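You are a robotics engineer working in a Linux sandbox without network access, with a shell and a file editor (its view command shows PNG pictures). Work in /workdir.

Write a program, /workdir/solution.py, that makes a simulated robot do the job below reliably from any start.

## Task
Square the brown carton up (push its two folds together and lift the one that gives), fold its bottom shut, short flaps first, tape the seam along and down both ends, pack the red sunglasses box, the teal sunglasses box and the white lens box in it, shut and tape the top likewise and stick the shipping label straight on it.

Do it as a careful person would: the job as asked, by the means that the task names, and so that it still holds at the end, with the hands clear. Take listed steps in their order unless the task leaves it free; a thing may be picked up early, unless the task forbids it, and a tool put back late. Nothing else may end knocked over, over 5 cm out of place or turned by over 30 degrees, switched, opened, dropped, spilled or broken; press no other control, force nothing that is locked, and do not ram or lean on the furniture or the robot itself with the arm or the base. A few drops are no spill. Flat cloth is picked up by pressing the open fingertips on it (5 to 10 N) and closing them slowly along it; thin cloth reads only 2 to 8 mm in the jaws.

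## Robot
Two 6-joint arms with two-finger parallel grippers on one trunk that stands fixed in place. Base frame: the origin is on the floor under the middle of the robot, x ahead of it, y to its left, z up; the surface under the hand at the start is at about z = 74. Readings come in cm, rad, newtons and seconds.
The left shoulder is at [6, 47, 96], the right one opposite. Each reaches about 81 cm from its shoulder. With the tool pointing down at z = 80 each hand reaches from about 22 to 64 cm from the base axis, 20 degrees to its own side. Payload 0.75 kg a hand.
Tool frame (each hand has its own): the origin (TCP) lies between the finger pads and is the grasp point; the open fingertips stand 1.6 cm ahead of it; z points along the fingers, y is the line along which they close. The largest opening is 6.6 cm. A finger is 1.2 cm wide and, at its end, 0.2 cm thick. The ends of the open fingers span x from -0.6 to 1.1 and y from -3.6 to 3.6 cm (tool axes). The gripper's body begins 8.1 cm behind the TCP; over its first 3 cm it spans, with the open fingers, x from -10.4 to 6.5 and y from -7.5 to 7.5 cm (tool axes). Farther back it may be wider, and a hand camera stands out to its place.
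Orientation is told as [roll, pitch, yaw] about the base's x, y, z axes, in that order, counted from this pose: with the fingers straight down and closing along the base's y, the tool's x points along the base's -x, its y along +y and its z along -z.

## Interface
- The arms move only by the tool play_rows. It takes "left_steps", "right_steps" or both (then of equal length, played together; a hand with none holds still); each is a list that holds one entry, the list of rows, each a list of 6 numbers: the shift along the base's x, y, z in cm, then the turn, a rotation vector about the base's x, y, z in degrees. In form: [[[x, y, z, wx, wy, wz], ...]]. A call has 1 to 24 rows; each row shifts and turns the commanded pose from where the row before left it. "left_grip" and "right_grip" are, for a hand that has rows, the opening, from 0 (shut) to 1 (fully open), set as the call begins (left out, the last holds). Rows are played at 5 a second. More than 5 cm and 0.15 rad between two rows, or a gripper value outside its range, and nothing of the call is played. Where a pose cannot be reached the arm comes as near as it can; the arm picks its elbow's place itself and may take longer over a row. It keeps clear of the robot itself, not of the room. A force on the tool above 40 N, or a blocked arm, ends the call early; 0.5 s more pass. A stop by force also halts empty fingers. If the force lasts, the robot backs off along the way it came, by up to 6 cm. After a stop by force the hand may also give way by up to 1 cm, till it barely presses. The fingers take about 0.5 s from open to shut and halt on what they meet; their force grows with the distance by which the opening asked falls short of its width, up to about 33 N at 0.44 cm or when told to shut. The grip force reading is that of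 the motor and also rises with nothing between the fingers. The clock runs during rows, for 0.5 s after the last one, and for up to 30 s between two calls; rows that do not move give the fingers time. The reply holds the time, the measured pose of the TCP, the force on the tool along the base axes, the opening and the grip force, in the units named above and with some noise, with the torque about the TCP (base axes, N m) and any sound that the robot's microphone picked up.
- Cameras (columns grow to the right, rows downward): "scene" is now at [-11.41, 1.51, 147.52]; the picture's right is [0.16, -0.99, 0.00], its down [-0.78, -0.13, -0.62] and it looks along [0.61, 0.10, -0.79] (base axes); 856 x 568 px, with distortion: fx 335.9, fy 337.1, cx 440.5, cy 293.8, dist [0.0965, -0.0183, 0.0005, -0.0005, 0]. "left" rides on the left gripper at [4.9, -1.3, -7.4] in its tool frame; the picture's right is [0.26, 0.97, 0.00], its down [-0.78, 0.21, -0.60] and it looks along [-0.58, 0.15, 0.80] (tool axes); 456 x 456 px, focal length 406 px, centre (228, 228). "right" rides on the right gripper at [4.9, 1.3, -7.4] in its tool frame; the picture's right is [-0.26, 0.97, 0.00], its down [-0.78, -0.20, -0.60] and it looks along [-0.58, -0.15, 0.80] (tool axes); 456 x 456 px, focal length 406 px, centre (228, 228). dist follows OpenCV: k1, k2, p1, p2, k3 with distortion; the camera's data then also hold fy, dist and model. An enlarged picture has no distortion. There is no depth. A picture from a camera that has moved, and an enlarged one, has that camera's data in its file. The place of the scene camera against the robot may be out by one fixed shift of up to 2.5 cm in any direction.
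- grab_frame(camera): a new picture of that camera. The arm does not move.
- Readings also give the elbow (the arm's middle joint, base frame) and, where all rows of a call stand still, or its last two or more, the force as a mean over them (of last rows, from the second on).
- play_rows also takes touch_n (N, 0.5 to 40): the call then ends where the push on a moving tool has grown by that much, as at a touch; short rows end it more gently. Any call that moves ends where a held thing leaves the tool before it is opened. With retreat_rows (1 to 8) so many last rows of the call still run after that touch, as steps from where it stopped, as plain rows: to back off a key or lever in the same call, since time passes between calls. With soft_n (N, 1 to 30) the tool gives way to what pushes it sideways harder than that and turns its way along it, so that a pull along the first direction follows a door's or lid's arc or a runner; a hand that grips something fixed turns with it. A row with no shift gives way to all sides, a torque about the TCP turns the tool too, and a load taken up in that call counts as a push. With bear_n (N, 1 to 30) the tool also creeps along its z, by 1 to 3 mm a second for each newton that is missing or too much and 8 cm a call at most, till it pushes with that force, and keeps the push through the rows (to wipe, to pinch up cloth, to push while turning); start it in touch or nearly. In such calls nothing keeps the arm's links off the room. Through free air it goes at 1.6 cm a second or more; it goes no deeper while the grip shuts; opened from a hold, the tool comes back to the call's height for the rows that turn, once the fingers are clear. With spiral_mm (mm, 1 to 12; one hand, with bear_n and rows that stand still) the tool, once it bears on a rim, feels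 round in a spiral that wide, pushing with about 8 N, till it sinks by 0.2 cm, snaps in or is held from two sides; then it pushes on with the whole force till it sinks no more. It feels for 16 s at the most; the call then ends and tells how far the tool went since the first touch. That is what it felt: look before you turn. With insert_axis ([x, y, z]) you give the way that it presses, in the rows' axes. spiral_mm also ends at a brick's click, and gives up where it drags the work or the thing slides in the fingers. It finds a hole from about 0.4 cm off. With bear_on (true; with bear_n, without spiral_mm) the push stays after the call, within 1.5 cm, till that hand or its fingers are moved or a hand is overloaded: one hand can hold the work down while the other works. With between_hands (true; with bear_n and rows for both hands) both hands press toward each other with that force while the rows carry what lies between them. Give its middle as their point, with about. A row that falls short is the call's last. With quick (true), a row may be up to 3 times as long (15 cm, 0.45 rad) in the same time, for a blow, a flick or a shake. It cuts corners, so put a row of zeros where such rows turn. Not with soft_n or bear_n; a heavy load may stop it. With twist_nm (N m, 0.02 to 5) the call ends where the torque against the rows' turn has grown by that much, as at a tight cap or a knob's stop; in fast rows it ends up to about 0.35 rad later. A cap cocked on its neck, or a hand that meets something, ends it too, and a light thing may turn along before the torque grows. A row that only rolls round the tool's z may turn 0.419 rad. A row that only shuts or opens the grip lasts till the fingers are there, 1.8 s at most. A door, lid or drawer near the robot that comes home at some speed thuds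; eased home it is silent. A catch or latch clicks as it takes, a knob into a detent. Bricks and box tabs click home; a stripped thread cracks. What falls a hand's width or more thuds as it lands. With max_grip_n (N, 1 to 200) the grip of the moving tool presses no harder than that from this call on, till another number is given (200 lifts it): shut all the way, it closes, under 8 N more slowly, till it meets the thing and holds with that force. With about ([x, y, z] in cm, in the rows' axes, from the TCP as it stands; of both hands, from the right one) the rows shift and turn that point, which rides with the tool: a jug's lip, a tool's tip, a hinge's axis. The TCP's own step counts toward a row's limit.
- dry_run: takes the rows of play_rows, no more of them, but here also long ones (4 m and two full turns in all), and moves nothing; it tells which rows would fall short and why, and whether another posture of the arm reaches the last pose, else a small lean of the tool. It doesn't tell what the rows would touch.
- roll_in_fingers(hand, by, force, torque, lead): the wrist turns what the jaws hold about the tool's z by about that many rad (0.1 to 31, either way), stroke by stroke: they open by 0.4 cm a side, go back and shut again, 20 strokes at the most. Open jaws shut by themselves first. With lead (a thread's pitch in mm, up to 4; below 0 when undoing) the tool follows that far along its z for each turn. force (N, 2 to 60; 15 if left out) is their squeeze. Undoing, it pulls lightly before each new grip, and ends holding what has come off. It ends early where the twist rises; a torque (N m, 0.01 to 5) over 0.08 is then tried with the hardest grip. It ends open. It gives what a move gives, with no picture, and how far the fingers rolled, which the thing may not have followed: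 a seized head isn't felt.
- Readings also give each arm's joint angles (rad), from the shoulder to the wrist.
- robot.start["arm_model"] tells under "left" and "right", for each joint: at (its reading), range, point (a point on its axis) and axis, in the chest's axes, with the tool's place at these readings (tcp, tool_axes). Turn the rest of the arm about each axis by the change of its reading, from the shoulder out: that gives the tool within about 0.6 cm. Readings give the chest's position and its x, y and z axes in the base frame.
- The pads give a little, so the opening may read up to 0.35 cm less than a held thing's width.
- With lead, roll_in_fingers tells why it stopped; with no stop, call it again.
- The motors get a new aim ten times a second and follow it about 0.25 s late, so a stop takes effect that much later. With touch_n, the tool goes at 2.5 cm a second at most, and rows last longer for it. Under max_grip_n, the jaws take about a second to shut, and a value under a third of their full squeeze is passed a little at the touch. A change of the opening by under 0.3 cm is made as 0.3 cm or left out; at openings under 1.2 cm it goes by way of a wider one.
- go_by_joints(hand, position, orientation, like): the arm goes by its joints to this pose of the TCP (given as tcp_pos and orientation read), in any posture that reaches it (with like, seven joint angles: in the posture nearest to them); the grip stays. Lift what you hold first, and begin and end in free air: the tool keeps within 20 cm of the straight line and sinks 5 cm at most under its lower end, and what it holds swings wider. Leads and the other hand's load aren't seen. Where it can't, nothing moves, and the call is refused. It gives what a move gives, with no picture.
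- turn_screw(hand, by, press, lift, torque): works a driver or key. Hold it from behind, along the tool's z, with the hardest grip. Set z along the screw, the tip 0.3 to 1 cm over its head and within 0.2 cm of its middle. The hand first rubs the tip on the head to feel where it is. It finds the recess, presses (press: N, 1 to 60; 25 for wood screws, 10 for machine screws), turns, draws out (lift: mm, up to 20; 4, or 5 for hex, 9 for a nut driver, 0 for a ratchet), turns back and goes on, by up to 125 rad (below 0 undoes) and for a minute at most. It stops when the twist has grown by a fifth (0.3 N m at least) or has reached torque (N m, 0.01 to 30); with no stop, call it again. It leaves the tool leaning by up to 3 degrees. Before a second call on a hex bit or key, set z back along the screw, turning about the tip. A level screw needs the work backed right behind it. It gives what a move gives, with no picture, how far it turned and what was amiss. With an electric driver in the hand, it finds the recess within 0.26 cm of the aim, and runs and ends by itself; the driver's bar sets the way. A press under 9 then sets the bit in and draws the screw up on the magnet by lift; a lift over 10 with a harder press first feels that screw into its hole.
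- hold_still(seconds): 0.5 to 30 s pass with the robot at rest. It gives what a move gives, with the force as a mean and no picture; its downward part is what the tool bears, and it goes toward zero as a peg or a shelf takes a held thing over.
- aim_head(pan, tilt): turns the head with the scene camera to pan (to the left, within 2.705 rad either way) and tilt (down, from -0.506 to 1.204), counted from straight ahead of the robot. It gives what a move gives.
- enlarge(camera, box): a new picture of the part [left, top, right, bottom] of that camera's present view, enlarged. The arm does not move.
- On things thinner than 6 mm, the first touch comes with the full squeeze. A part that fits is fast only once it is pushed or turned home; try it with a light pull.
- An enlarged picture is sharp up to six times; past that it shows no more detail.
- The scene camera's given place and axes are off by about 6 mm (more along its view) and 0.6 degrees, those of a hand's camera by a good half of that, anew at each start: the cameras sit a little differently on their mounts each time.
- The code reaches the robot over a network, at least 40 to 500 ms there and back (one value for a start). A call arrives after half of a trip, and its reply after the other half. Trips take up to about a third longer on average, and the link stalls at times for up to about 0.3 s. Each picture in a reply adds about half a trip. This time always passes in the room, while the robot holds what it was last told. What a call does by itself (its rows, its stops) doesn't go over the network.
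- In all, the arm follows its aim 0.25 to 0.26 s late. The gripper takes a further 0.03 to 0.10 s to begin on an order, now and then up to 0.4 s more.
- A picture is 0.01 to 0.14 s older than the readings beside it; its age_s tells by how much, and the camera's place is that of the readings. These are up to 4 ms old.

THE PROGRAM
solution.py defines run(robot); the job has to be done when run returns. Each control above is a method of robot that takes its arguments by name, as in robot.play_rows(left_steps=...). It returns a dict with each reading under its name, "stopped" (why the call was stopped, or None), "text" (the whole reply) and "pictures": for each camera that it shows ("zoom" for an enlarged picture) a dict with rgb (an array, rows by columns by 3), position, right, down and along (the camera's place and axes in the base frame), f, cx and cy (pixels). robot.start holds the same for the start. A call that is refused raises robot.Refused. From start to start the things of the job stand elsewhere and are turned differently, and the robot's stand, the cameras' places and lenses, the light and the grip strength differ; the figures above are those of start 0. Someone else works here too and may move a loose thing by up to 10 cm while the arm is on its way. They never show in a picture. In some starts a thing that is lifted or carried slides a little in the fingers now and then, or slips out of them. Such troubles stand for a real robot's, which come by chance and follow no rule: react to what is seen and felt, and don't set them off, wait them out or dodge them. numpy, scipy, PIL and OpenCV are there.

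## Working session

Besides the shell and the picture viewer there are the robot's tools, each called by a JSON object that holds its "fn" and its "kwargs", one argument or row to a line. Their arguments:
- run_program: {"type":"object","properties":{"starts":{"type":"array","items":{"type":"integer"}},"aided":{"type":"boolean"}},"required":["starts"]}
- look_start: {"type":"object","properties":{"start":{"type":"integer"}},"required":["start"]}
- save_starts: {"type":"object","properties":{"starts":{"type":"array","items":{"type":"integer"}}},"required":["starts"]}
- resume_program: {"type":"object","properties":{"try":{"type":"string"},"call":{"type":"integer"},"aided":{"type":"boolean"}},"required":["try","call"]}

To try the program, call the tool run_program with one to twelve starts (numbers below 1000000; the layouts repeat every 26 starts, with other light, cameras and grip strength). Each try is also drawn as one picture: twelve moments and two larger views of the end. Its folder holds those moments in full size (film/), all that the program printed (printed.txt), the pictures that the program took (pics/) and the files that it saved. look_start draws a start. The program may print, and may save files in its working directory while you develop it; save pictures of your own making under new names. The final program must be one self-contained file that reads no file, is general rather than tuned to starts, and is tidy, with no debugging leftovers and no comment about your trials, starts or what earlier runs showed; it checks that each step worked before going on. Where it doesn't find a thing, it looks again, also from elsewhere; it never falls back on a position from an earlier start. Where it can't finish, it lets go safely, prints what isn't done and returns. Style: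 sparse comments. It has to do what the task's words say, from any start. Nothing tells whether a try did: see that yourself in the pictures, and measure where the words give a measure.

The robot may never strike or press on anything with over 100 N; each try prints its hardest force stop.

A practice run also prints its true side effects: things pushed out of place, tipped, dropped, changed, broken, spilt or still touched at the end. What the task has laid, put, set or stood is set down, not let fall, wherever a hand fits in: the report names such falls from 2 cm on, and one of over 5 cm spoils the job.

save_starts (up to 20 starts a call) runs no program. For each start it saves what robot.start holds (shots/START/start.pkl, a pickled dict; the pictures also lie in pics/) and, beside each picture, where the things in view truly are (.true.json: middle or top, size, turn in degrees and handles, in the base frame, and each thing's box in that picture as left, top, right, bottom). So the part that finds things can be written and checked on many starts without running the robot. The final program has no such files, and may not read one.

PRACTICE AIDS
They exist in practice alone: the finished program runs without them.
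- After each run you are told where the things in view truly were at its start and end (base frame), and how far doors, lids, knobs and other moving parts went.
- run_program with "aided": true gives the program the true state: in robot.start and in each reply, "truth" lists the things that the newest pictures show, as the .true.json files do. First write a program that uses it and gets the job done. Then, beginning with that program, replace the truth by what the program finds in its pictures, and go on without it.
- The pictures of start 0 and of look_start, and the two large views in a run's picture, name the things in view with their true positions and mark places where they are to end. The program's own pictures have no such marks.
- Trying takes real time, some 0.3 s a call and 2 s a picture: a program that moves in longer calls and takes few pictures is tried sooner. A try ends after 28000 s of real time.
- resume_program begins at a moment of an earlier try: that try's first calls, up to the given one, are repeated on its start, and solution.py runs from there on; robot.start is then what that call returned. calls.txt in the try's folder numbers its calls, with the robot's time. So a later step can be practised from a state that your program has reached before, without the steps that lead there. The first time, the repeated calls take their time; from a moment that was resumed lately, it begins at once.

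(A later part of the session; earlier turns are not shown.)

```bash
cd /workdir; cat src/20_things.py src/30_sight.py
```

```text
# ---------------------------------------------------------------- the things

BOXES = {"red": (16, 5.4, 4.2), "teal": (16, 5.4, 4.2), "white": (7, 5, 4)}
LANES = {"red": 1, "teal": -1, "white": 0}
FLAPS = [("short", -1), ("short", 1), ("long", -1), ("long", 1)]
SEAM = 140.0
FLAT = (41.4, 27.2, 1.3)
ON_FLAPS, ON_BOTTOM = TABLE + 13.6, TABLE + 5.46


class Item:
    """A thing that lies on the table."""

    def __init__(self, p, yaw, size):
        self.centre, self.yaw, self.size = level(p, TABLE + size[2] / 2), yaw, vec(*size)
        self.axes = turn(EZ, yaw)

    def at(self, *local):
        return self.centre + self.axes @ local

    def block(self, room=0.0):
        return block(self.centre, self.axes, self.size + vec(2 * room, 2 * room, 0))

    def blocks(self):
        return gun_blocks(self.centre, self.axes) if self.size[0] == GUN[0] else [self.block()]

    def grasps(self, skew=False):
        """Ways to take a box by its long sides: (cost, pose in its own axes). Skew ones reach farther, but hold it less exactly."""
        skews = list(product((0, -10, 10, -20, 20), (0, -12, 12))) if skew else [(0, 0)]
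        return [(abs(lean) / 50 + abs(aside) / 12 + abs(twist) / 15, tip(-0.2 * EZ, turn(EZ, twist) @ turn(EX, aside) @ leaning(flip, lean)))
                for flip in (0, 180) for lean in range(-50, 51, 10) for aside, twist in skews]

    def held(self, grasp, lift=0.0):
        return self.at(*grasp[0]) + lift * EZ, self.axes @ grasp[1]

    def balls(self, grasp):
        """The box as balls in the axes of the hand that holds it."""
        along = np.linspace(-1, 1, 5)[:, None] * EX * (self.size[0] / 2 - 2.4)
        return np.c_[(along - grasp[0]) @ grasp[1], np.full(5, 3.0)]

    def outline(self, room=0.0):
        x, y = self.size[:2] / 2 + room
        edge = [(t * x, k * y, 0) for t in np.linspace(-1, 1, 9) for k in (-1, 0, 1)]
        return self.centre + np.array(edge) @ self.axes.T


class Carton:
    """The tube of four walls: a runs along the long ones, b along the short ones and up to the flaps in work.

    It is based when the other end is taped shut."""
    LONG, WIDE, WALL, FLAP, BOARD = 12.0, 8.5, 5.1, 8.5, 0.36

    def __init__(self, middle, a, up=EZ, corner=90.0, flaps=None, based=False):
        self.middle, self.a, self.up, self.corner, self.based, self.lies = middle, a, up, corner, based, up[2] < 0.5
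        self.b, self.yaw = turn(up, corner) @ a, azimuth(a)
        self.flaps = flaps or dict.fromkeys(FLAPS, 0.0)

    @classmethod
    def lying(cls, foot, yaw, corner, based=False):
        """On a long wall, whose middle is at foot, with open flaps toward the robot."""
        a = heading(yaw)
        return cls(level(foot, TABLE + cls.BOARD) + cls.WIDE * (cos(corner) * a + sin(corner) * EZ), a, heading(yaw - 90), corner, None, based)

    @property
    def foot(self):
        return level(self.middle - self.WIDE * self.b, TABLE)

    @property
    def axes(self):
        return np.column_stack([self.a, np.cross(self.up, self.a), self.up])

    @property
    def top(self):
        return self.middle + (self.WALL + self.BOARD) * self.up

    def hinge(self, kind, k):
        """The middle of a flap's crease, the way into the carton from there and half the crease."""
        if kind == "short":
            centre = self.middle + k * self.LONG * self.a + (self.WALL - self.BOARD) * self.up
            return centre, k * np.cross(self.up, self.b), self.WIDE * self.b
        return self.middle + k * self.WIDE * self.b + self.WALL * self.up, -k * np.cross(self.up, self.a), self.LONG * self.a

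    def on_flap(self, kind, k, angle, out, along=0.0):
        """A point on the outer face of a flap that is folded in by this angle."""
        H, u, half = self.hinge(kind, k)
        s, c = sin(angle), cos(angle)
        return H + along * unit(half) + out * (s * u + c * self.up) + self.BOARD * (s * self.up - c * u)

    def flap(self, kind, k, angle):
        H, u, half = self.hinge(kind, k)
        d = sin(angle) * u + cos(angle) * self.up
        axes = np.column_stack([unit(half), d, np.cross(unit(half), d)])
        return block(H + d * self.FLAP / 2, axes, (2 * norm(half), self.FLAP, 0.7))

    def walls(self):
        found = []
        for flap in FLAPS:
            H, u, half = self.hinge(*flap)
            height = 2 * self.WALL + self.FLAP
            found.append(block(H - self.up * height / 2, np.column_stack([unit(half), self.up, u]), (2 * norm(half), height, 0.7)))
        return found

    def blocks(self, *without):
        return self.walls() + [self.flap(*flap, angle) for flap, angle in self.flaps.items() if flap not in without]


GUN, GUN_HANDLE = (30.7, 12.5, 5.8), (12.2, 2.3, 3.2)
GUN_PARTS = [((-9.2, -1.7, 0), (12.4, 2.4, 3.4)), ((3.8, 1.0, 0), (10.6, 10.6, 5.8)), ((10, -3.6, 0), (10.8, 5.4, 5.8))]
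GUN_BALLS = np.array([(x, -1.7, 0, 1.8) for x in (-14, -10)] + [(3.8 + 2.6 * cos(t), 1 + 2.6 * sin(t), 0, 3.2) for t in range(0, 360, 60)]
                     + [(x, y, z, 1.6) for x, y in ((7, -4.5), (10.5, -3.5), (13.8, -4.6)) for z in (-1.5, 1.5)])
ROLLER, ROLLER_RADIUS = vec(14.2, -5.1, 0), 1.15

# The gun's head sinks in the fingers until its handle rests against the hand.
GUN_GRIP, GUN_TAKEN, GUN_HELD = vec(-4.2, -1.7, -0.5), leaning(0, 37, 180), leaning(0, 49, 180)


def gun_blocks(centre, axes):
    return [block(centre + axes @ at, axes, size) for at, size in GUN_PARTS]


class Stroke:
    """Leads the gun's roller along a seam: x runs along it from its middle, y across it and z up."""
    END = Carton.LONG + Carton.BOARD + ROLLER_RADIUS

    def __init__(self, rig, carton):
        way = carton.a * np.sign(carton.a @ heading(SEAM))
        self.rig, self.origin, self.axes = rig, carton.top, np.column_stack([way, np.cross(EZ, way), EZ])
        self.aim, self.bias = vec(-self.END - 4, 0, 4, 100), np.zeros(3)

    def place(self, x, y, z):
        return self.origin + self.axes @ (x, y, z)

    def pose(self, x, y, z, rise):
        A = self.axes @ np.array([[-cos(rise), -sin(rise), 0], [0, 0, 1], [-sin(rise), cos(rise), 0]])
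        return self.place(x, y, z) + A @ (GUN_GRIP - ROLLER), A @ GUN_HELD

    def path(self):
        e = self.END
        return [self.pose(x, 0, z, rise) for x, z, rise in ((-e - 4, 4, 100), (-e, -6, 100), (-e, 1, 100), (-3, 1, 82), (3, 1, 66), (e, 1, 33), (e, -6, 33), (e, -6, 62))]

    def read(self):
        p, R = self.rig.pose("right")
        return (p + R @ GUN_HELD.T @ (ROLLER - GUN_GRIP) - self.origin) @ self.axes + self.bias

    def step(self, dx=0.0, dz=0.0, rise=None):
        """Shifts the roller, steering it back onto the seam, and tells where it has got to."""
        self.aim += dx, np.clip(-0.5 * self.read()[1], -0.5, 0.5), dz, 0 if rise is None else rise - self.aim[3]
        self.rig.move({"right": self.pose(*self.aim)}, speed=3, turning=12)
        return self.read()

    def press(self, way):
        """Goes on until an end wall holds the roller back, and tells where."""
        at = self.step(way * max(0.8, abs(self.read()[0]) - self.END - 2))
        for _ in range(12):
            last, at = at, self.step(0.6 * way)
            if way * (self.aim[0] - at[0]) > 1.3 and way * (at[0] - last[0]) < 0.35 and abs(at[0]) < self.END + 2.5:
                note("wall", at, self.aim)
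                return at[0]
        raise Trouble("the roller finds no wall")

    def climb(self, z, lean=0):
        """Rolls up or down to this height without passing it by much, leaning on the wall if told which way it lies."""
        at, start = self.read(), self.aim[0]
        way = np.sign(z - at[2])
        for _ in range(16):
            if way * (z - at[2]) > 0.1:
                x = np.clip(at[0] + 1.5 * lean, start - 1.5, start + 1.5) if lean else start
                at = self.step(x - self.aim[0], way * np.clip(0.6 * abs(z - at[2]), 0.5, 1.5))
        note("climbed", at, self.aim)
        return at


LABEL, LABEL_HEIGHT = (11.4, 7.6, 0), TABLE + 7.5


# ---------------------------------------------------------------- finding shapes in pictures

def ramp(x, low, high):
    return np.clip((x - low) / (high - low), 0, 1)


def blur(image, pixels):
    return cv2.GaussianBlur(image, (0, 0), pixels)


def percentile(values, mask, share):
    return np.percentile(values[mask] if mask.any() else values, share)


class View:
    """A picture with its camera, whose place is corrected by a shift and a small turn."""

    def __init__(self, picture, correction=np.zeros(6), scale=1.0):
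        self.rgb = cv2.resize(picture["rgb"], None, fx=scale, fy=scale, interpolation=cv2.INTER_AREA).astype(np.float32)
        self.origin = vec(*picture["position"]) + correction[:3]
        self.axes = spin(correction[3:]) @ np.column_stack([picture[k] for k in ("right", "down", "along")])
        self.f = scale * vec(picture["f"], picture.get("fy", picture["f"]))
        self.centre = scale * (vec(picture["cx"], picture["cy"]) + 0.5) - 0.5
        self.bulge = picture.get("dist", (0, 0))[:2]
        self.size = vec(*self.rgb.shape[1::-1])

    def stretch(self, xy):
        q = np.minimum((xy ** 2).sum(-1, keepdims=True), 3)
        return 1 + q * (self.bulge[0] + q * self.bulge[1])

    def project(self, points):
        d = (points - self.origin) @ self.axes
        xy = d[..., :2] / np.maximum(d[..., 2:], 1)
        return (xy * self.stretch(xy) if self.bulge[0] else xy) * self.f + self.centre

    def on_plane(self, pixels, z):
        xy = bent = (np.asarray(pixels, float) - self.centre) / self.f
        for _ in range(6):
            xy = bent / self.stretch(xy)
        way = np.concatenate([xy, np.ones_like(xy[..., :1])], -1) @ self.axes.T
        return self.origin + way * (z - self.origin[2]) / np.minimum(way[..., 2:], -1e-3)

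    def pixels_per_cm(self, p):
        return self.f[0] / max(1.0, (p - self.origin) @ self.axes[:, 2])

    def index(self, points):
        """Rows and columns of points, and whether they are in the picture."""
        uv = np.rint(self.project(points))
        near = np.clip(uv, 0, self.size - 1).astype(np.int32)
        return near[..., 1], near[..., 0], (near == uv).all(-1)

    def at(self, image, points):
        rows, columns, inside = self.index(points)
        return image[rows, columns] * inside

    def cover(self, balls):
        mask = np.zeros(self.rgb.shape[:2], np.uint8)
        for *p, r in balls:
            if (p - self.origin) @ self.axes[:, 2] > 8:
                cv2.circle(mask, tuple(int(c) for c in self.project(vec(*p))), int((r + 0.7) * self.pixels_per_cm(vec(*p))), 1, -1)
        return mask > 0

    def colour(self, name):
        """How much each pixel looks like the named colour, from 0 to 1. The table's wood sets the scale."""
        r, g, b = np.log(blur(self.rgb, 0.7) + 4).transpose(2, 0, 1)
        x, y = r - g, g - b
        wooden = ramp(x, -0.05, 0.03) * ramp(x, 0.55, 0.45) * ramp(y, 0.12, 0.2) * ramp(y, 0.75, 0.6)
        light = g - percentile(g, wooden > 0.9, 80)
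        table = (wooden > 0.9) & (r < np.log(252)) & (light > -0.4)
        if name == "brown":
            hue = blur(x / np.maximum(x + y, 0.1), 1.5)
            return wooden * np.maximum(ramp(hue - percentile(hue, table, 25), 0.005, 0.04), ramp(light, -0.3, -0.9))
        if name == "white":
            return ramp(x + y - percentile(x + y, table, 60), -0.33, -0.42) * ramp(x, -0.25, -0.12) * ramp(light, -0.3, -0.05)
        return {"red": ramp(x - np.maximum(y, 0), 0.25, 0.45), "teal": ramp(x, -0.1, -0.3) * ramp(y, -0.3, -0.2),
                "orange": ramp(y, 0.62, 0.85) * ramp(x - y, 0.1, -0.1),
                "black": ramp(light, -0.5, -0.9) * ramp(np.abs(x) + np.abs(y), 0.75, 0.55)}[name]

    def edges(self, length):
        """For twelve directions, how sharp an edge of this length runs through each pixel."""
        log = np.log(self.rgb + 12)
        layers = blur(np.dstack([log.mean(2), 0.7 * (log[..., 0] - log[..., 2])]), 0.9)
        gx, gy = (cv2.Sobel(layers, cv2.CV_32F, k, 1 - k, scale=1 / 8) for k in (1, 0))
        n = int(length / 2) + 1
        v, u = np.mgrid[-n:n + 1, -n:n + 1]
        steep = []
        for t in range(0, 180, 15):
            line = np.exp(-((u * cos(t) + v * sin(t)) / (0.7 * n)) ** 2 - ((v * cos(t) - u * sin(t)) / 0.7) ** 2)
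            across = (gy * cos(t) - gx * sin(t)).astype(np.float32)
            steep.append(np.abs(cv2.filter2D(across, -1, line / line.sum())).max(2))
        most = np.max(steep, 0) + 1e-6
        return [ramp(g - blur(g, 4), 0.002, 0.016) * ramp(g / most, 0.55, 0.85) for g in steep]


def headings(deg):
    return np.stack([cos(deg), sin(deg), 0 * deg], -1)


def carton_panels(q, height, based):
    """The carton as rectangles (middle and two half sides) for rows q of x, y, yaw, corner and four flap angles.

    It lies on a long wall if height is None. A rectangle's four edges and its colour get weights; shared edges count once."""
    a, corner, K = headings(q[:, 2]), q[:, 3:4], Carton
    up = headings(q[:, 2] - 90) if height is None else np.tile(EZ, (len(q), 1))
    b = cos(corner) * a + sin(corner) * np.cross(up, a)
    middle = np.c_[q[:, :2], np.full(len(q), height or TABLE + K.BOARD)] + (height is None) * K.WIDE * b
    panels, weights = [], []
    for i, (kind, k) in enumerate(FLAPS):
        short = kind == "short"
        u = k * np.cross(up, b) if short else -k * np.cross(up, a)
        wall, half = middle + k * (K.LONG * a if short else K.WIDE * b) - 0.2 * u, (K.WIDE * b if short else K.LONG * a)
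        high, t = K.WALL - short * K.BOARD, q[:, 4 + i:5 + i]
        d = sin(t) * u + cos(t) * up
        panels += [(wall, half, high * up), (wall + (high + 0.2 * sin(t)) * up + K.FLAP / 2 * d, half, K.FLAP / 2 * d)]
        weights += [(short, short, 0.7, 0.7, 1), (0.7, 0.7, 0, 1.3, 1)]
        if not based:
            panels.append((wall - (high + K.FLAP / 2) * up, half, K.FLAP / 2 * up))
            weights.append((short, short, 1, 0, 1))
    if based:
        panels.append((middle - (K.WALL + 0.2) * up, K.LONG * a, K.WIDE * b))
        weights.append((0, 0, 0, 0, 1))
    return np.transpose(panels, (2, 0, 1, 3)), np.array(weights, float)


def box_panels(q, size, floor, sides=1):
    """A box or, with no height, a sheet, for rows q of x, y and yaw."""
    middle = np.c_[q[:, :2], np.full(len(q), floor + size[2] / 2)]
    x, y, z = headings(q[:, 2]) * size[0] / 2, headings(q[:, 2] + 90) * size[1] / 2, np.tile(EZ * size[2] / 2, (len(q), 1))
    panels = [(middle + z, x, y)] + [(middle + k * out, along, z) for out, along in ((x, y), (y, x)) for k in (-1, 1) if size[2]]
    weights = [(1, 1, 1, 1, 1)] + [(0.5, 0.5, 0.7, 0, sides)] * (len(panels) - 1)
    return np.transpose(panels, (2, 0, 1, 3)), np.array(weights, float)


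class Match:
    """Fits shapes made of rectangles to the edges and the colour in a view."""
    ALONG = np.linspace(-0.84, 0.84, 6)
    SPOTS = np.vstack([np.c_[np.full(6, k), t] for t in [ALONG] for k in (-1, 1)] + [np.c_[t, np.full(6, k)] for t in [ALONG] for k in (-1, 1)]
                      + [list(product((-0.7, 0, 0.7), repeat=2))])

    def __init__(self, view, near, colour, weight, hidden, before=()):
        self.view, self.cm, self.before = view, view.pixels_per_cm(near), np.reshape(before, (1, -1, 3, 3))
        self.open = ~hidden
        self.colour = weight * (2 * view.colour(colour) - 1)
        sharp = view.edges(1.4 * self.cm)
        self.levels = []
        for reach in (1.0, 0.45, 0.14):
            disc = cv2.getStructuringElement(cv2.MORPH_ELLIPSE, (2 * int(0.7 * reach * self.cm) + 1,) * 2)
            self.levels.append(np.array([blur(cv2.dilate(e, disc), 0.6 * reach * self.cm) for e in sharp]))

    def score(self, shape, q, level):
        """For each row of q: the length of edge that is found, less what is missing, plus the area in the right colour; and the share found."""
        panels, weights = shape(q)
        view, n = self.view, len(q)
        points = panels[:, :, None, 0] + self.SPOTS @ panels[:, :, 1:]
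        frames = np.concatenate([panels, np.repeat(self.before, n, 0)], 1) - [view.origin, 0 * EZ, 0 * EZ]
        duals = np.linalg.inv(frames + 1e-4 * np.eye(3)).transpose(0, 2, 3, 1).reshape(n, 3, -1)
        depth, u, v = np.split((points.reshape(n, -1, 3) - view.origin).astype(np.float32) @ duals.astype(np.float32), 3, axis=2)
        behind = ((depth > 1.009) & (np.maximum(np.abs(u), np.abs(v)) < depth)).any(2).reshape(points.shape[:3])
        rows, columns, inside = view.index(points)
        seen = inside & ~behind & self.open[rows, columns]
        sides = (view.project(panels[:, :, :1] + panels[:, :, 1:]) - view.project(panels[:, :, :1] - panels[:, :, 1:])) / self.cm
        area = np.abs(sides[..., 0, 0] * sides[..., 1, 1] - sides[..., 0, 1] * sides[..., 1, 0])
        sides = sides[:, :, [1, 1, 0, 0]]
        lengths = np.linalg.norm(sides, axis=3)
        lengths *= weights[:, :4] * (0.5 + 0.5 * ramp(area / (lengths.max(2) + 1e-6), 0, 0.9))[..., None]
        bins = np.rint(np.arctan2(sides[..., 1], sides[..., 0]) * 12 / np.pi).astype(int) % 12
        share = np.repeat(lengths / 6, 6, 2) * seen[..., :24]
        found = (self.levels[level][np.repeat(bins, 6, 2), rows[..., :24], columns[..., :24]] * share).sum((1, 2))
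        coloured = ((self.colour[rows[..., 24:], columns[..., 24:]] * seen[..., 24:]).mean(2) * area) @ weights[:, 4]
        return found - 0.25 * share.sum((1, 2)) + coloured, found / (share.sum((1, 2)) + 1)

    def search(self, shape, guess, spread, samples=2500):
        """The best row near the guess, its score and the share of its edges that was found."""
        dice, guess, spread = np.random.default_rng(0), vec(*guess), vec(*spread)
        n, step = len(guess), vec(1, 1, 4, 5, 8, 8, 8, 8)[:len(guess)] * (spread > 0)

        def rate(q, level):
            doubt = np.log1p((((q - guess) / (spread + 1e-9)) ** 2)).sum(1)
            return np.concatenate([self.score(shape, q[i:i + 150], level)[0] for i in range(0, len(q), 150)]) - 1.5 * doubt

        def improve(q, level, size, count):
            trials = q[:, None] + size * step * dice.normal(size=(len(q), count, n)) * (dice.random((len(q), count, n)) < 0.5)
            trials[:, 0] = q
            return trials[np.arange(len(q)), rate(trials.reshape(-1, n), level).reshape(len(q), -1).argmax(1)]

        def sweep(q, level):
            for i in np.flatnonzero(spread[4:]) + 4:
                trials = np.repeat(q[:, None], 27, 1)
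                trials[:, 1:, i] = np.arange(-20, 106, 5)
                q = trials[np.arange(len(q)), rate(trials.reshape(-1, n), level).reshape(len(q), -1).argmax(1)]
            return q

        def best(q, level, count):
            kept = []
            for row in q[np.argsort(-rate(q, level))[:200]]:
                if len(kept) < count and all((np.abs(row - k) > 1.2 * step + 1e-6).any() for k in kept):
                    kept.append(row)
            return np.array(kept)

        q = guess + dice.uniform(-1, 1, (samples, n)) * spread * (np.arange(n) < 4) * np.linspace(0.3, 3, samples)[:, None] ** [1, 1, 0.6, 0.6, 0, 0, 0, 0][:n]
        q = best(q, 0, 8)
        for level, size, count in ((0, 1.2, 8), (0, 0.8, 5), (1, 0.5, 3), (1, 0.35, 2), (2, 0.2, 1), (2, 0.12, 1)):
            for _ in range(3):
                q = improve(q, level, size, 30)
            q = best(sweep(q, level) if size in (1.2, 0.5) else q, level, count)
        score, share = self.score(shape, q, 2)
        return q[0], score[0], share[0]
```

```bash
cd /workdir; cat src/40_eye.py dev/log.py dev/d1.py dev/d2.py; sed -n '/^def run/,$p' dev/truth.py
```

```text
def blobs(mask, least):
    """The pixels (column, row) of each patch, the largest first."""
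    count, labels, stats, _ = cv2.connectedComponentsWithStats(mask.astype(np.uint8))
    order = sorted(range(1, count), key=lambda i: -stats[i, 4])
    return [np.argwhere(labels == i)[:, ::-1] for i in order[:6] if stats[i, 4] >= least]


def opened(mask, pixels):
    return cv2.morphologyEx(mask.astype(np.uint8), cv2.MORPH_OPEN, np.ones((int(pixels) | 1,) * 2, np.uint8)) > 0


def filled(pixels):
    """The middle of a patch's hull."""
    m = cv2.moments(cv2.convexHull(pixels.astype(np.int32)))
    return vec(m["m10"], m["m01"]) / max(m["m00"], 1)


class Eye:
    def __init__(self, rig):
        self.rig, self.correction, self.frame = rig, np.zeros(6), None

    # ------------------------------------------------------------ pictures

    def scene(self):
        self.frame = self.rig.robot.grab_frame(camera="scene")["pictures"]["scene"]
        return View(self.frame, self.correction)

    def zoom(self, p, radius, scale=0.5):
        whole = View(self.frame, self.correction)
        half = np.minimum(radius * whole.pixels_per_cm(p) * vec(1.4, 1), whole.size / 2)
        middle = np.clip(whole.project(p), half, whole.size - half)
        box = [int(c) for c in np.r_[middle - half, middle + half]]
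        return View(self.rig.robot.enlarge(camera="scene", box=box)["pictures"]["zoom"], self.correction, scale)

    def hand(self, side, scale=0.7):
        return View(self.rig.robot.grab_frame(camera=side)["pictures"][side], scale=scale)

    def arms(self, view):
        balls = np.vstack([self.rig.balls(side, tips=True) for side in SIDES])
        near = ndimage.binary_dilation(view.cover(balls + [0, 0, 0, 1.5]) & (view.colour("black") > 0.5), iterations=3)
        return view.cover(balls - [0, 0, 0, 1]) | near

    # ------------------------------------------------------------ the scene camera's place

    def fingertips(self, side):
        """The shut fingertips as read and as seen, with the view; None if they don't stand out."""
        p, z = self.rig.tip(side), self.rig.pose(side)[1][:, 2]
        view = self.zoom(p - z, 7)
        cm, way = view.pixels_per_cm(p), unit(view.project(p) - view.project(p - z))
        dark = view.colour("black") > 0.5
        for patch in blobs(opened(dark, 1), 4 * cm * cm):
            patch = patch[np.linalg.norm(patch - view.project(p - z), axis=1) < 5.5 * cm]
            if len(patch) > cm * cm:
                along, across = patch @ way, patch @ (way[1], -way[0])
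                end = patch[along > along.max() - 0.15 * cm].mean(0) + 0.08 * cm * way
                if np.ptp(across[along > along.max() - 1.2 * cm]) < 1.6 * cm and norm(end - view.project(p)) < 4 * cm:
                    return p, end, view
        return None

    def calibrate(self, sightings):
        old = self.correction

        def misses(c):
            found = [c / [1.5, 1.5, 1.5, 0.5, 0.5, 0.5]]
            for p, pixel, view in sightings:
                q = (p - view.origin - c[:3] + old[:3]) @ spin(c[3:] - old[3:]) + view.origin
                found.append((view.project(q) - pixel) / view.pixels_per_cm(p) / 0.25)
            return np.concatenate(found)

        self.correction = least_squares(misses, old, loss="soft_l1", f_scale=1.5).x
        note("calibrated", self.correction, 0.25 * misses(self.correction)[6:])

    # ------------------------------------------------------------ the table and what lies on it

    def table(self):
        """The table's near edge, or where the stand begins to hide it, and its left edge."""
        view = self.scene()
        xs, ys = np.arange(18, 66, 0.25), np.arange(-50, 58, 0.25)
        rows, columns, _ = view.index(np.stack(np.meshgrid(xs, ys, [TABLE], indexing="ij"), -1)[:, :, 0])
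        log = np.log(blur(view.rgb, 0.7)[rows, columns] + 4)
        light = np.median(log[:60, ys < 22, 1], axis=1)
        rise = light[4:] - light[:-4]
        near = xs[2 + np.flatnonzero(rise > min(0.25, 0.5 * rise.max())).max()]
        yellow = (log[..., 1] - log[..., 2] + 0.3 * log[..., 1])[xs > near + 2]
        step = np.median(np.clip(yellow[:, :-4] - yellow[:, 4:], -0.1, 0.1), axis=0) * (ys[2:-2] > 22)
        self.near, self.edge = near, ys[2 + int(np.argmax(ndimage.gaussian_filter1d(step, 2)))]
        return self.near, self.edge

    def spots(self, view, likeness, z, size, avoid=()):
        """The places over the table, at this height, where a patch of about this size stands out most."""
        xs, ys = np.arange(self.near - 8, self.near + 50, 0.5), np.arange(self.edge - 124, self.edge + 4, 0.5)
        places = np.stack(np.meshgrid(xs, ys, [z], indexing="ij"), -1)[:, :, 0]
        seen = view.at(likeness, places).astype(np.float32)
        for box in avoid:
            seen *= distance(places, box) > 0
        peaks = blur(seen, 0.7 * size) - 0.7 * blur(seen, 2.2 * size)
        tops = np.argwhere((peaks == ndimage.maximum_filter(peaks, int(2 * size))) & (peaks > max(0.08, 0.4 * peaks.max())))
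        return [places[i, j] for i, j in sorted(tops, key=lambda t: -peaks[tuple(t)])[:5]]

    def sheet(self, p, yaw):
        view = self.zoom(p, 11)
        match = Match(view, p, "white", 0.25, self.arms(view))
        q, score, share = match.search(lambda q: box_panels(q, LABEL, p[2]), (p[0], p[1], yaw), (1.5, 1.5, 25), 1200)
        label = Item(q, q[2], LABEL)
        label.centre[2] = p[2]
        note("sheet", q, score, share)
        return label if share > 0.55 and score > 20 else None

    def label_on_feeder(self):
        view = self.scene()
        black = view.colour("black")

        def framed(p):
            return min(max(view.at(black, p + (2, k * y, 0)) for y in (4, 4.7, 5.4, 6.1)) for k in (-1, 1))

        spots = [p for p in self.spots(view, view.colour("white"), LABEL_HEIGHT, 8) if framed(p) > 0.5]
        return next(filter(None, (self.sheet(p, 0) for p in sorted(spots, key=lambda p: -p[1]))), None)

    def label_on(self, K):
        view = self.scene()
        spots = [p for p in self.spots(view, view.colour("white"), K.top[2], 8) if distance(p, block(K.top, K.axes, (26, 19, 2))) < 0]
        return self.sheet(spots[0], K.yaw) if spots else None

    def hub(self, view):
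        """The red hub of the tape roll of the lying gun."""
        cm, found = view.pixels_per_cm(vec(48, -50, 80)), []
        red = blobs(opened(view.colour("red") > 0.5, 3), 8 * cm * cm)
        for ring in blobs(view.colour("orange") > 0.5, 8 * cm * cm):
            hull = cv2.convexHull(ring.astype(np.int32))
            found += [view.on_plane(filled(p), TABLE + GUN[2]) for p in red if cv2.pointPolygonTest(hull, tuple(filled(p)), False) > 0]
        return found[0] if found else None

    def gun(self):
        hub = self.hub(self.scene())
        if hub is None:
            return None
        view = self.zoom(hub - 5 * EX, 15)
        hub = self.hub(view) if self.hub(view) is not None else hub
        for patch in blobs(view.colour("red") > 0.5, 12 * view.pixels_per_cm(hub) ** 2):
            handle = view.on_plane(patch.mean(0), TABLE + 3)
            if 9 < norm(level(hub - handle, 0)) < 17:
                match = Match(view, handle, "red", 0.4, self.arms(view))
                q = match.search(lambda q: box_panels(q, GUN_HANDLE, TABLE + 1.3), (*handle[:2], azimuth(hub - handle)), (1, 1, 12), 600)[0]
                yaw = azimuth(hub - level(q, 0)) - azimuth(vec(*GUN_PARTS[1][0]) - GUN_PARTS[0][0])
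                note("gun", q, hub, yaw)
                if abs(wrap(q[2] - yaw)) < 12:
                    return Item(hub - turn(EZ, yaw) @ GUN_PARTS[1][0], yaw, GUN)
        return None

    @staticmethod
    def fit_box(match, name, guess, spread, size):
        q, score, share = match.search(lambda q: box_panels(q, size, TABLE, name != "white"), guess, spread, 600)
        return score * (1.06 if tuple(size) == BOXES[name] else 1), share, Item(q, q[2], size)

    def boxes(self, names, avoid, K):
        """The boxes on the table, on whichever face they lie."""
        view, found = self.scene(), {}
        before = self.shape(K)(self.row(K)[None])[0] if K.corner > 14 else ()
        match = Match(view, vec(45, 10, TABLE), "red", 0.4, self.arms(view), before)
        for name in names:
            x, y, z = BOXES[name]
            likeness = view.colour(name)
            match.colour = 0.4 * (2 * likeness - 1)
            fits = [self.fit_box(match, name, (p[0], p[1], 0), (x / 10, x / 10, 60), BOXES[name]) for p in self.spots(view, likeness, TABLE + 3.5, (x + y) / 2.5, avoid)]
            for _, _, item in sorted(fits, key=lambda f: -f[0])[:2]:
                close = self.zoom(item.centre, x / 2 + 5)
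                fine = Match(close, item.centre, name, 0.4, self.arms(close), before)
                fits = [self.fit_box(fine, name, (*item.centre[:2], item.yaw), (0.6, 0.6, 8), size) for size in [(x, y, z), (x, z, y)] + [(y, z, x), (z, y, x)] * (x < 10)]
                score, share, item = max(fits, key=lambda f: f[0])
                note("box", name, [(round(f[0]), round(f[1], 2)) for f in fits])
                if share > 0.5 and score > 1.5 * x:
                    found[name] = item
                    break
        return found

    def box_below(self, name, item, side):
        """A box as the camera of the hand above it sees it."""
        view = self.hand(side)
        match = Match(view, item.centre, name, 0.4, ndimage.binary_dilation(view.colour("black") > 0.5, iterations=3))
        score, share, seen = self.fit_box(match, name, (*item.centre[:2], item.yaw), (0.7, 0.7, 4), item.size)
        note("below", round(score), round(share, 2), item.axes.T @ (seen.centre - item.centre), round(seen.yaw - item.yaw, 1))
        return seen if share > 0.4 and score > 4 else None

    # ------------------------------------------------------------ the carton

    @staticmethod
    def shape(K):
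        return lambda q: carton_panels(q, None if K.lies else K.middle[2], K.based)

    @staticmethod
    def row(K):
        return vec(*(K.foot if K.lies else K.middle)[:2], K.yaw, K.corner, *K.flaps.values())

    def fit_carton(self, match, K, far=1.0):
        flat, free = K.lies and not K.based, not K.based and min(K.flaps.values()) < 60
        spread = (4 * far, 4 * far, 12 * far, 9 * far * free) + (12 * (not flat),) * 4
        q, score, share = match.search(self.shape(K), self.row(K), spread, int(2500 * far))
        if K.lies:
            seen = Carton.lying(q, wrap(q[2]), max(q[3], 2), K.based)
        else:
            seen = Carton(level(q, K.middle[2]), heading(q[2]), EZ, q[3], dict(zip(FLAPS, q[4:])), K.based)
        return score, share, seen

    def carton(self, K, others=()):
        """The carton near where it is expected; else anywhere, and also as it may be after a mishap."""
        view = self.zoom(K.middle, 27)
        score, share, seen = self.fit_carton(Match(view, K.middle, "brown", 0.08, self.arms(view)), K)
        note("carton", round(score), round(share, 2))
        if share < 0.66 or norm(seen.middle - K.middle) > 8:
            view = self.zoom(vec(42, -10, TABLE + 6), 38, 0.7)
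            match = Match(view, K.middle, "brown", 0.08, self.arms(view))
            fits = [self.fit_carton(match, other, 2.5) for other in (seen, *others)]
            note("wide", [(round(f[0]), round(f[1], 2)) for f in fits])
            score, share, seen = max(fits, key=lambda f: f[0])
        if share < 0.45:
            raise Trouble("the carton isn't to be seen")
        return seen

    def moved(self, K):
        view = self.zoom(K.middle, 27)
        match = Match(view, K.middle, "brown", 0.08, self.arms(view))
        q, score, _ = match.search(self.shape(K), self.row(K), (4, 4, 10, 0, 0, 0, 0, 0), 1500)
        here = match.search(self.shape(K), self.row(K), (0.2, 0.2, 0.5, 0, 0, 0, 0, 0), 30)[1]
        note("moved?", (q - self.row(K))[:3], round(score), round(here))
        return norm((q - self.row(K))[:3] / (1, 1, 4)) > 1.3 and score > here + 10

    def tape_on(self, view, points, across):
        """Whether each of the points has tape on it."""
        orange = view.colour("orange")
        return np.mean([view.at(orange, np.array(points) + d * across) for d in np.linspace(-1.2, 1.2, 5)], axis=0) > 0.4


np.set_printoptions(suppress=True, precision=2, linewidth=200, legacy="1.25")
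TRUTH, NOTES = {}, open("notes.txt", "w")


def note(*a):
    print("  ", *a, file=NOTES, flush=True)


class Logged:
    """Writes every call to log.txt."""
    def __init__(self, robot):
        self.r, self.start, self.Refused, self.n, self.f, self.rig = robot, robot.start, robot.Refused, 0, open("log.txt", "w"), None

    def __getattr__(self, name):
        def call(**kw):
            s = getattr(self.r, name)(**kw)
            self.n += 1
            if "truth" in s:
                TRUTH.update({t["name"].replace("brown carton ", ""): dict(t, n=self.n) for t in s["truth"]})
            line = "%d %s %s" % (self.n, name[:5], {k: (round(v, 2) if isinstance(v, float) else v) for k, v in kw.items() if "steps" not in k and k not in ("position", "orientation", "like", "box")} or "")
            for side in SIDES:
                if side + "_steps" in kw or kw.get("hand") == side or name == "hold_still":
                    R = Rotation.from_euler("xyz", s[side + "_orientation"]).as_matrix() @ DOWN
                    d = np.sum(kw.get(side + "_steps", [[[0] * 6]])[0], 0)
                    line += " %s d%s tip%s F%s g%.1f" % (side[0].upper(), np.round(d[:3], 1), np.round(vec(*s[side + "_tcp_pos"]) + 1.6 * R[:, 2], 1), np.round(s[side + "_wrist_force"]), s[side + "_finger_gap"])
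            self.f.write(line + (" STOP " + str(s["stopped"]) if s.get("stopped") else "") + " " + str(s.get("sound", "") or "") + "\n")
            if "out of reach" in s.get("text", ""):
                self.f.write("   TEXT " + " ".join(l for l in s["text"].splitlines() if "reach" in l)[:600] + str([np.degrees(s[k + "_joint angles"]).round() for k in SIDES]) + "\n")
            self.f.flush()
            return s
        return call


def mark(j, tag):
    """A point to resume from."""
    import pickle
    if not isinstance(j.rig.robot, Logged):
        return
    def flat(o):
        return ("obj", type(o).__name__, o.__dict__) if isinstance(o, (Item, Carton)) else {k: flat(v) for k, v in o.items()} if isinstance(o, dict) else type(o)(map(flat, o)) if type(o) in (tuple, list) else o
    n = j.rig.robot.n + globals().get("BASE", 0)
    keep = {"job": flat({k: v for k, v in j.__dict__.items() if k not in ("rig", "eye")}), "aim": j.rig.aim, "lost": j.rig.lost, "load": j.rig.load, "n": n,
            "eye": flat({k: v for k, v in j.eye.__dict__.items() if k in ("correction", "near", "edge", "frame")})}
    if keep["eye"].get("frame"): keep["eye"]["frame"] = dict(keep["eye"]["frame"], rgb=np.zeros((568, 856, 3), np.uint8)[:0])
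    pickle.dump(keep, open("mark_%d.pkl" % n, "wb"))
    print("MARK", tag, n)
    j.rig.robot.f.write("MARK %s\n" % tag)


def resumed(robot):
    import pickle, base64
    global BASE
    def back(o):
        if isinstance(o, tuple) and len(o) == 3 and isinstance(o[0], str) and o[0] == "obj":
            x = object.__new__(globals()[o[1]]); x.__dict__.update(o[2]); return x
        return {k: back(v) for k, v in o.items()} if isinstance(o, dict) else type(o)(map(back, o)) if type(o) in (tuple, list) else o
    keep = pickle.loads(base64.b64decode(STATE))
    j = Job(Logged(robot))
    j.__dict__.update(back(keep["job"])); j.eye.__dict__.update(back(keep["eye"]))
    j.eye.scene()
    j.rig.aim, j.rig.lost, BASE = keep["aim"], keep["lost"], keep["n"]
    j.rig.load = keep.get("load", j.rig.load)
    return j


def run(robot):
    import pickle
    j = Job(Logged(robot)); r = j.rig.robot
    keep = j.eye.calibrate
    def cal(s):
        pickle.dump([(p, e, v.origin, v.axes, v.f, v.centre) for p, e, v in s], open("sight.pkl", "wb")); print(len(s), "sightings"); keep(s)
    j.eye.calibrate = cal
    j.calibrate()
    j.eye.scene()
    tiles = [r.enlarge(camera="scene", box=[x, y, x + 285, y + 190])["pictures"]["zoom"] for x in (60, 310, 560) for y in (110, 270)]
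    pickle.dump(dict(frame=j.eye.frame, tiles=tiles, truth=TRUTH, state={k: v for k, v in j.rig.state.items() if k != "pictures"}, correction=j.eye.correction), open("data.pkl", "wb"))
    print(j.eye.correction, j.near, j.edge)
def run(robot):
    import pickle
    j = Job(Logged(robot)); rig = j.rig
    rig.state = rig.robot.aim_head(pan=0.0, tilt=0.9)
    j.rest(); camera = j.eye.scene().origin; j.near, j.edge = j.eye.table()
    dice, data = np.random.default_rng(1), []
    blocks = j.around() + [block((50, 0, TABLE), np.eye(3), (70, 200, 16))]
    for side, k in (("left", 1), ("right", -1)):
        n = 0
        while n < 30:
            p = vec(dice.uniform(30, 48), k * dice.uniform(-18, 34), dice.uniform(85, 98))
            ray, z = unit(p - camera), leaning(dice.uniform(-180, 180), dice.uniform(0, 75))[:, 2]
            pose = tip(p, tool(z, dice.choice((-1, 1)) * np.cross(z, ray)))
            B = arm_balls(side, *pose)[6:]; d = B[:, :3] - p; near = d @ ray < 0
            if z @ ray > cos(38) or merit(side, [pose], blocks) < 1.5 or (np.linalg.norm(np.cross(d, ray), axis=1) - B[:, 3])[near].min(initial=9) < 1.5:
                continue
            try:
                rig.travel(side, [pose], blocks, 0)
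            except NoWay:
                continue
            n += 1
            s = j.eye.fingertips(side)
            if s:
                data.append(dict(side=side, q=rig.joints(side), pose=rig.pose(side), force=rig.force(side), pixel=s[1], view=(s[2].origin, s[2].axes, s[2].f, s[2].centre)))
        j.rest(side)
    pickle.dump(data, open("arms.pkl", "wb")); print(len(data))
    j.eye.scene()
    tiles = [rig.robot.enlarge(camera="scene", box=[x, y, x + 285, y + 190])["pictures"]["zoom"] for x in (60, 310, 560) for y in (110, 270)]
    pickle.dump(dict(frame=j.eye.frame, tiles=tiles, truth=TRUTH, state={k: v for k, v in j.rig.state.items() if k != "pictures"}, correction=j.eye.correction), open("data.pkl", "wb"))
def run(robot):
    j = resumed(robot) if "STATE" in globals() else setup(robot)
    for i, (what, step, rounds) in enumerate(j.steps()):
        if getattr(j, "stage", 0) <= i <= LAST:
            j.stage = i
            j.persist(step, rounds)
    j.rest(); j.eye.carton(j.carton)
LAST = 99
```

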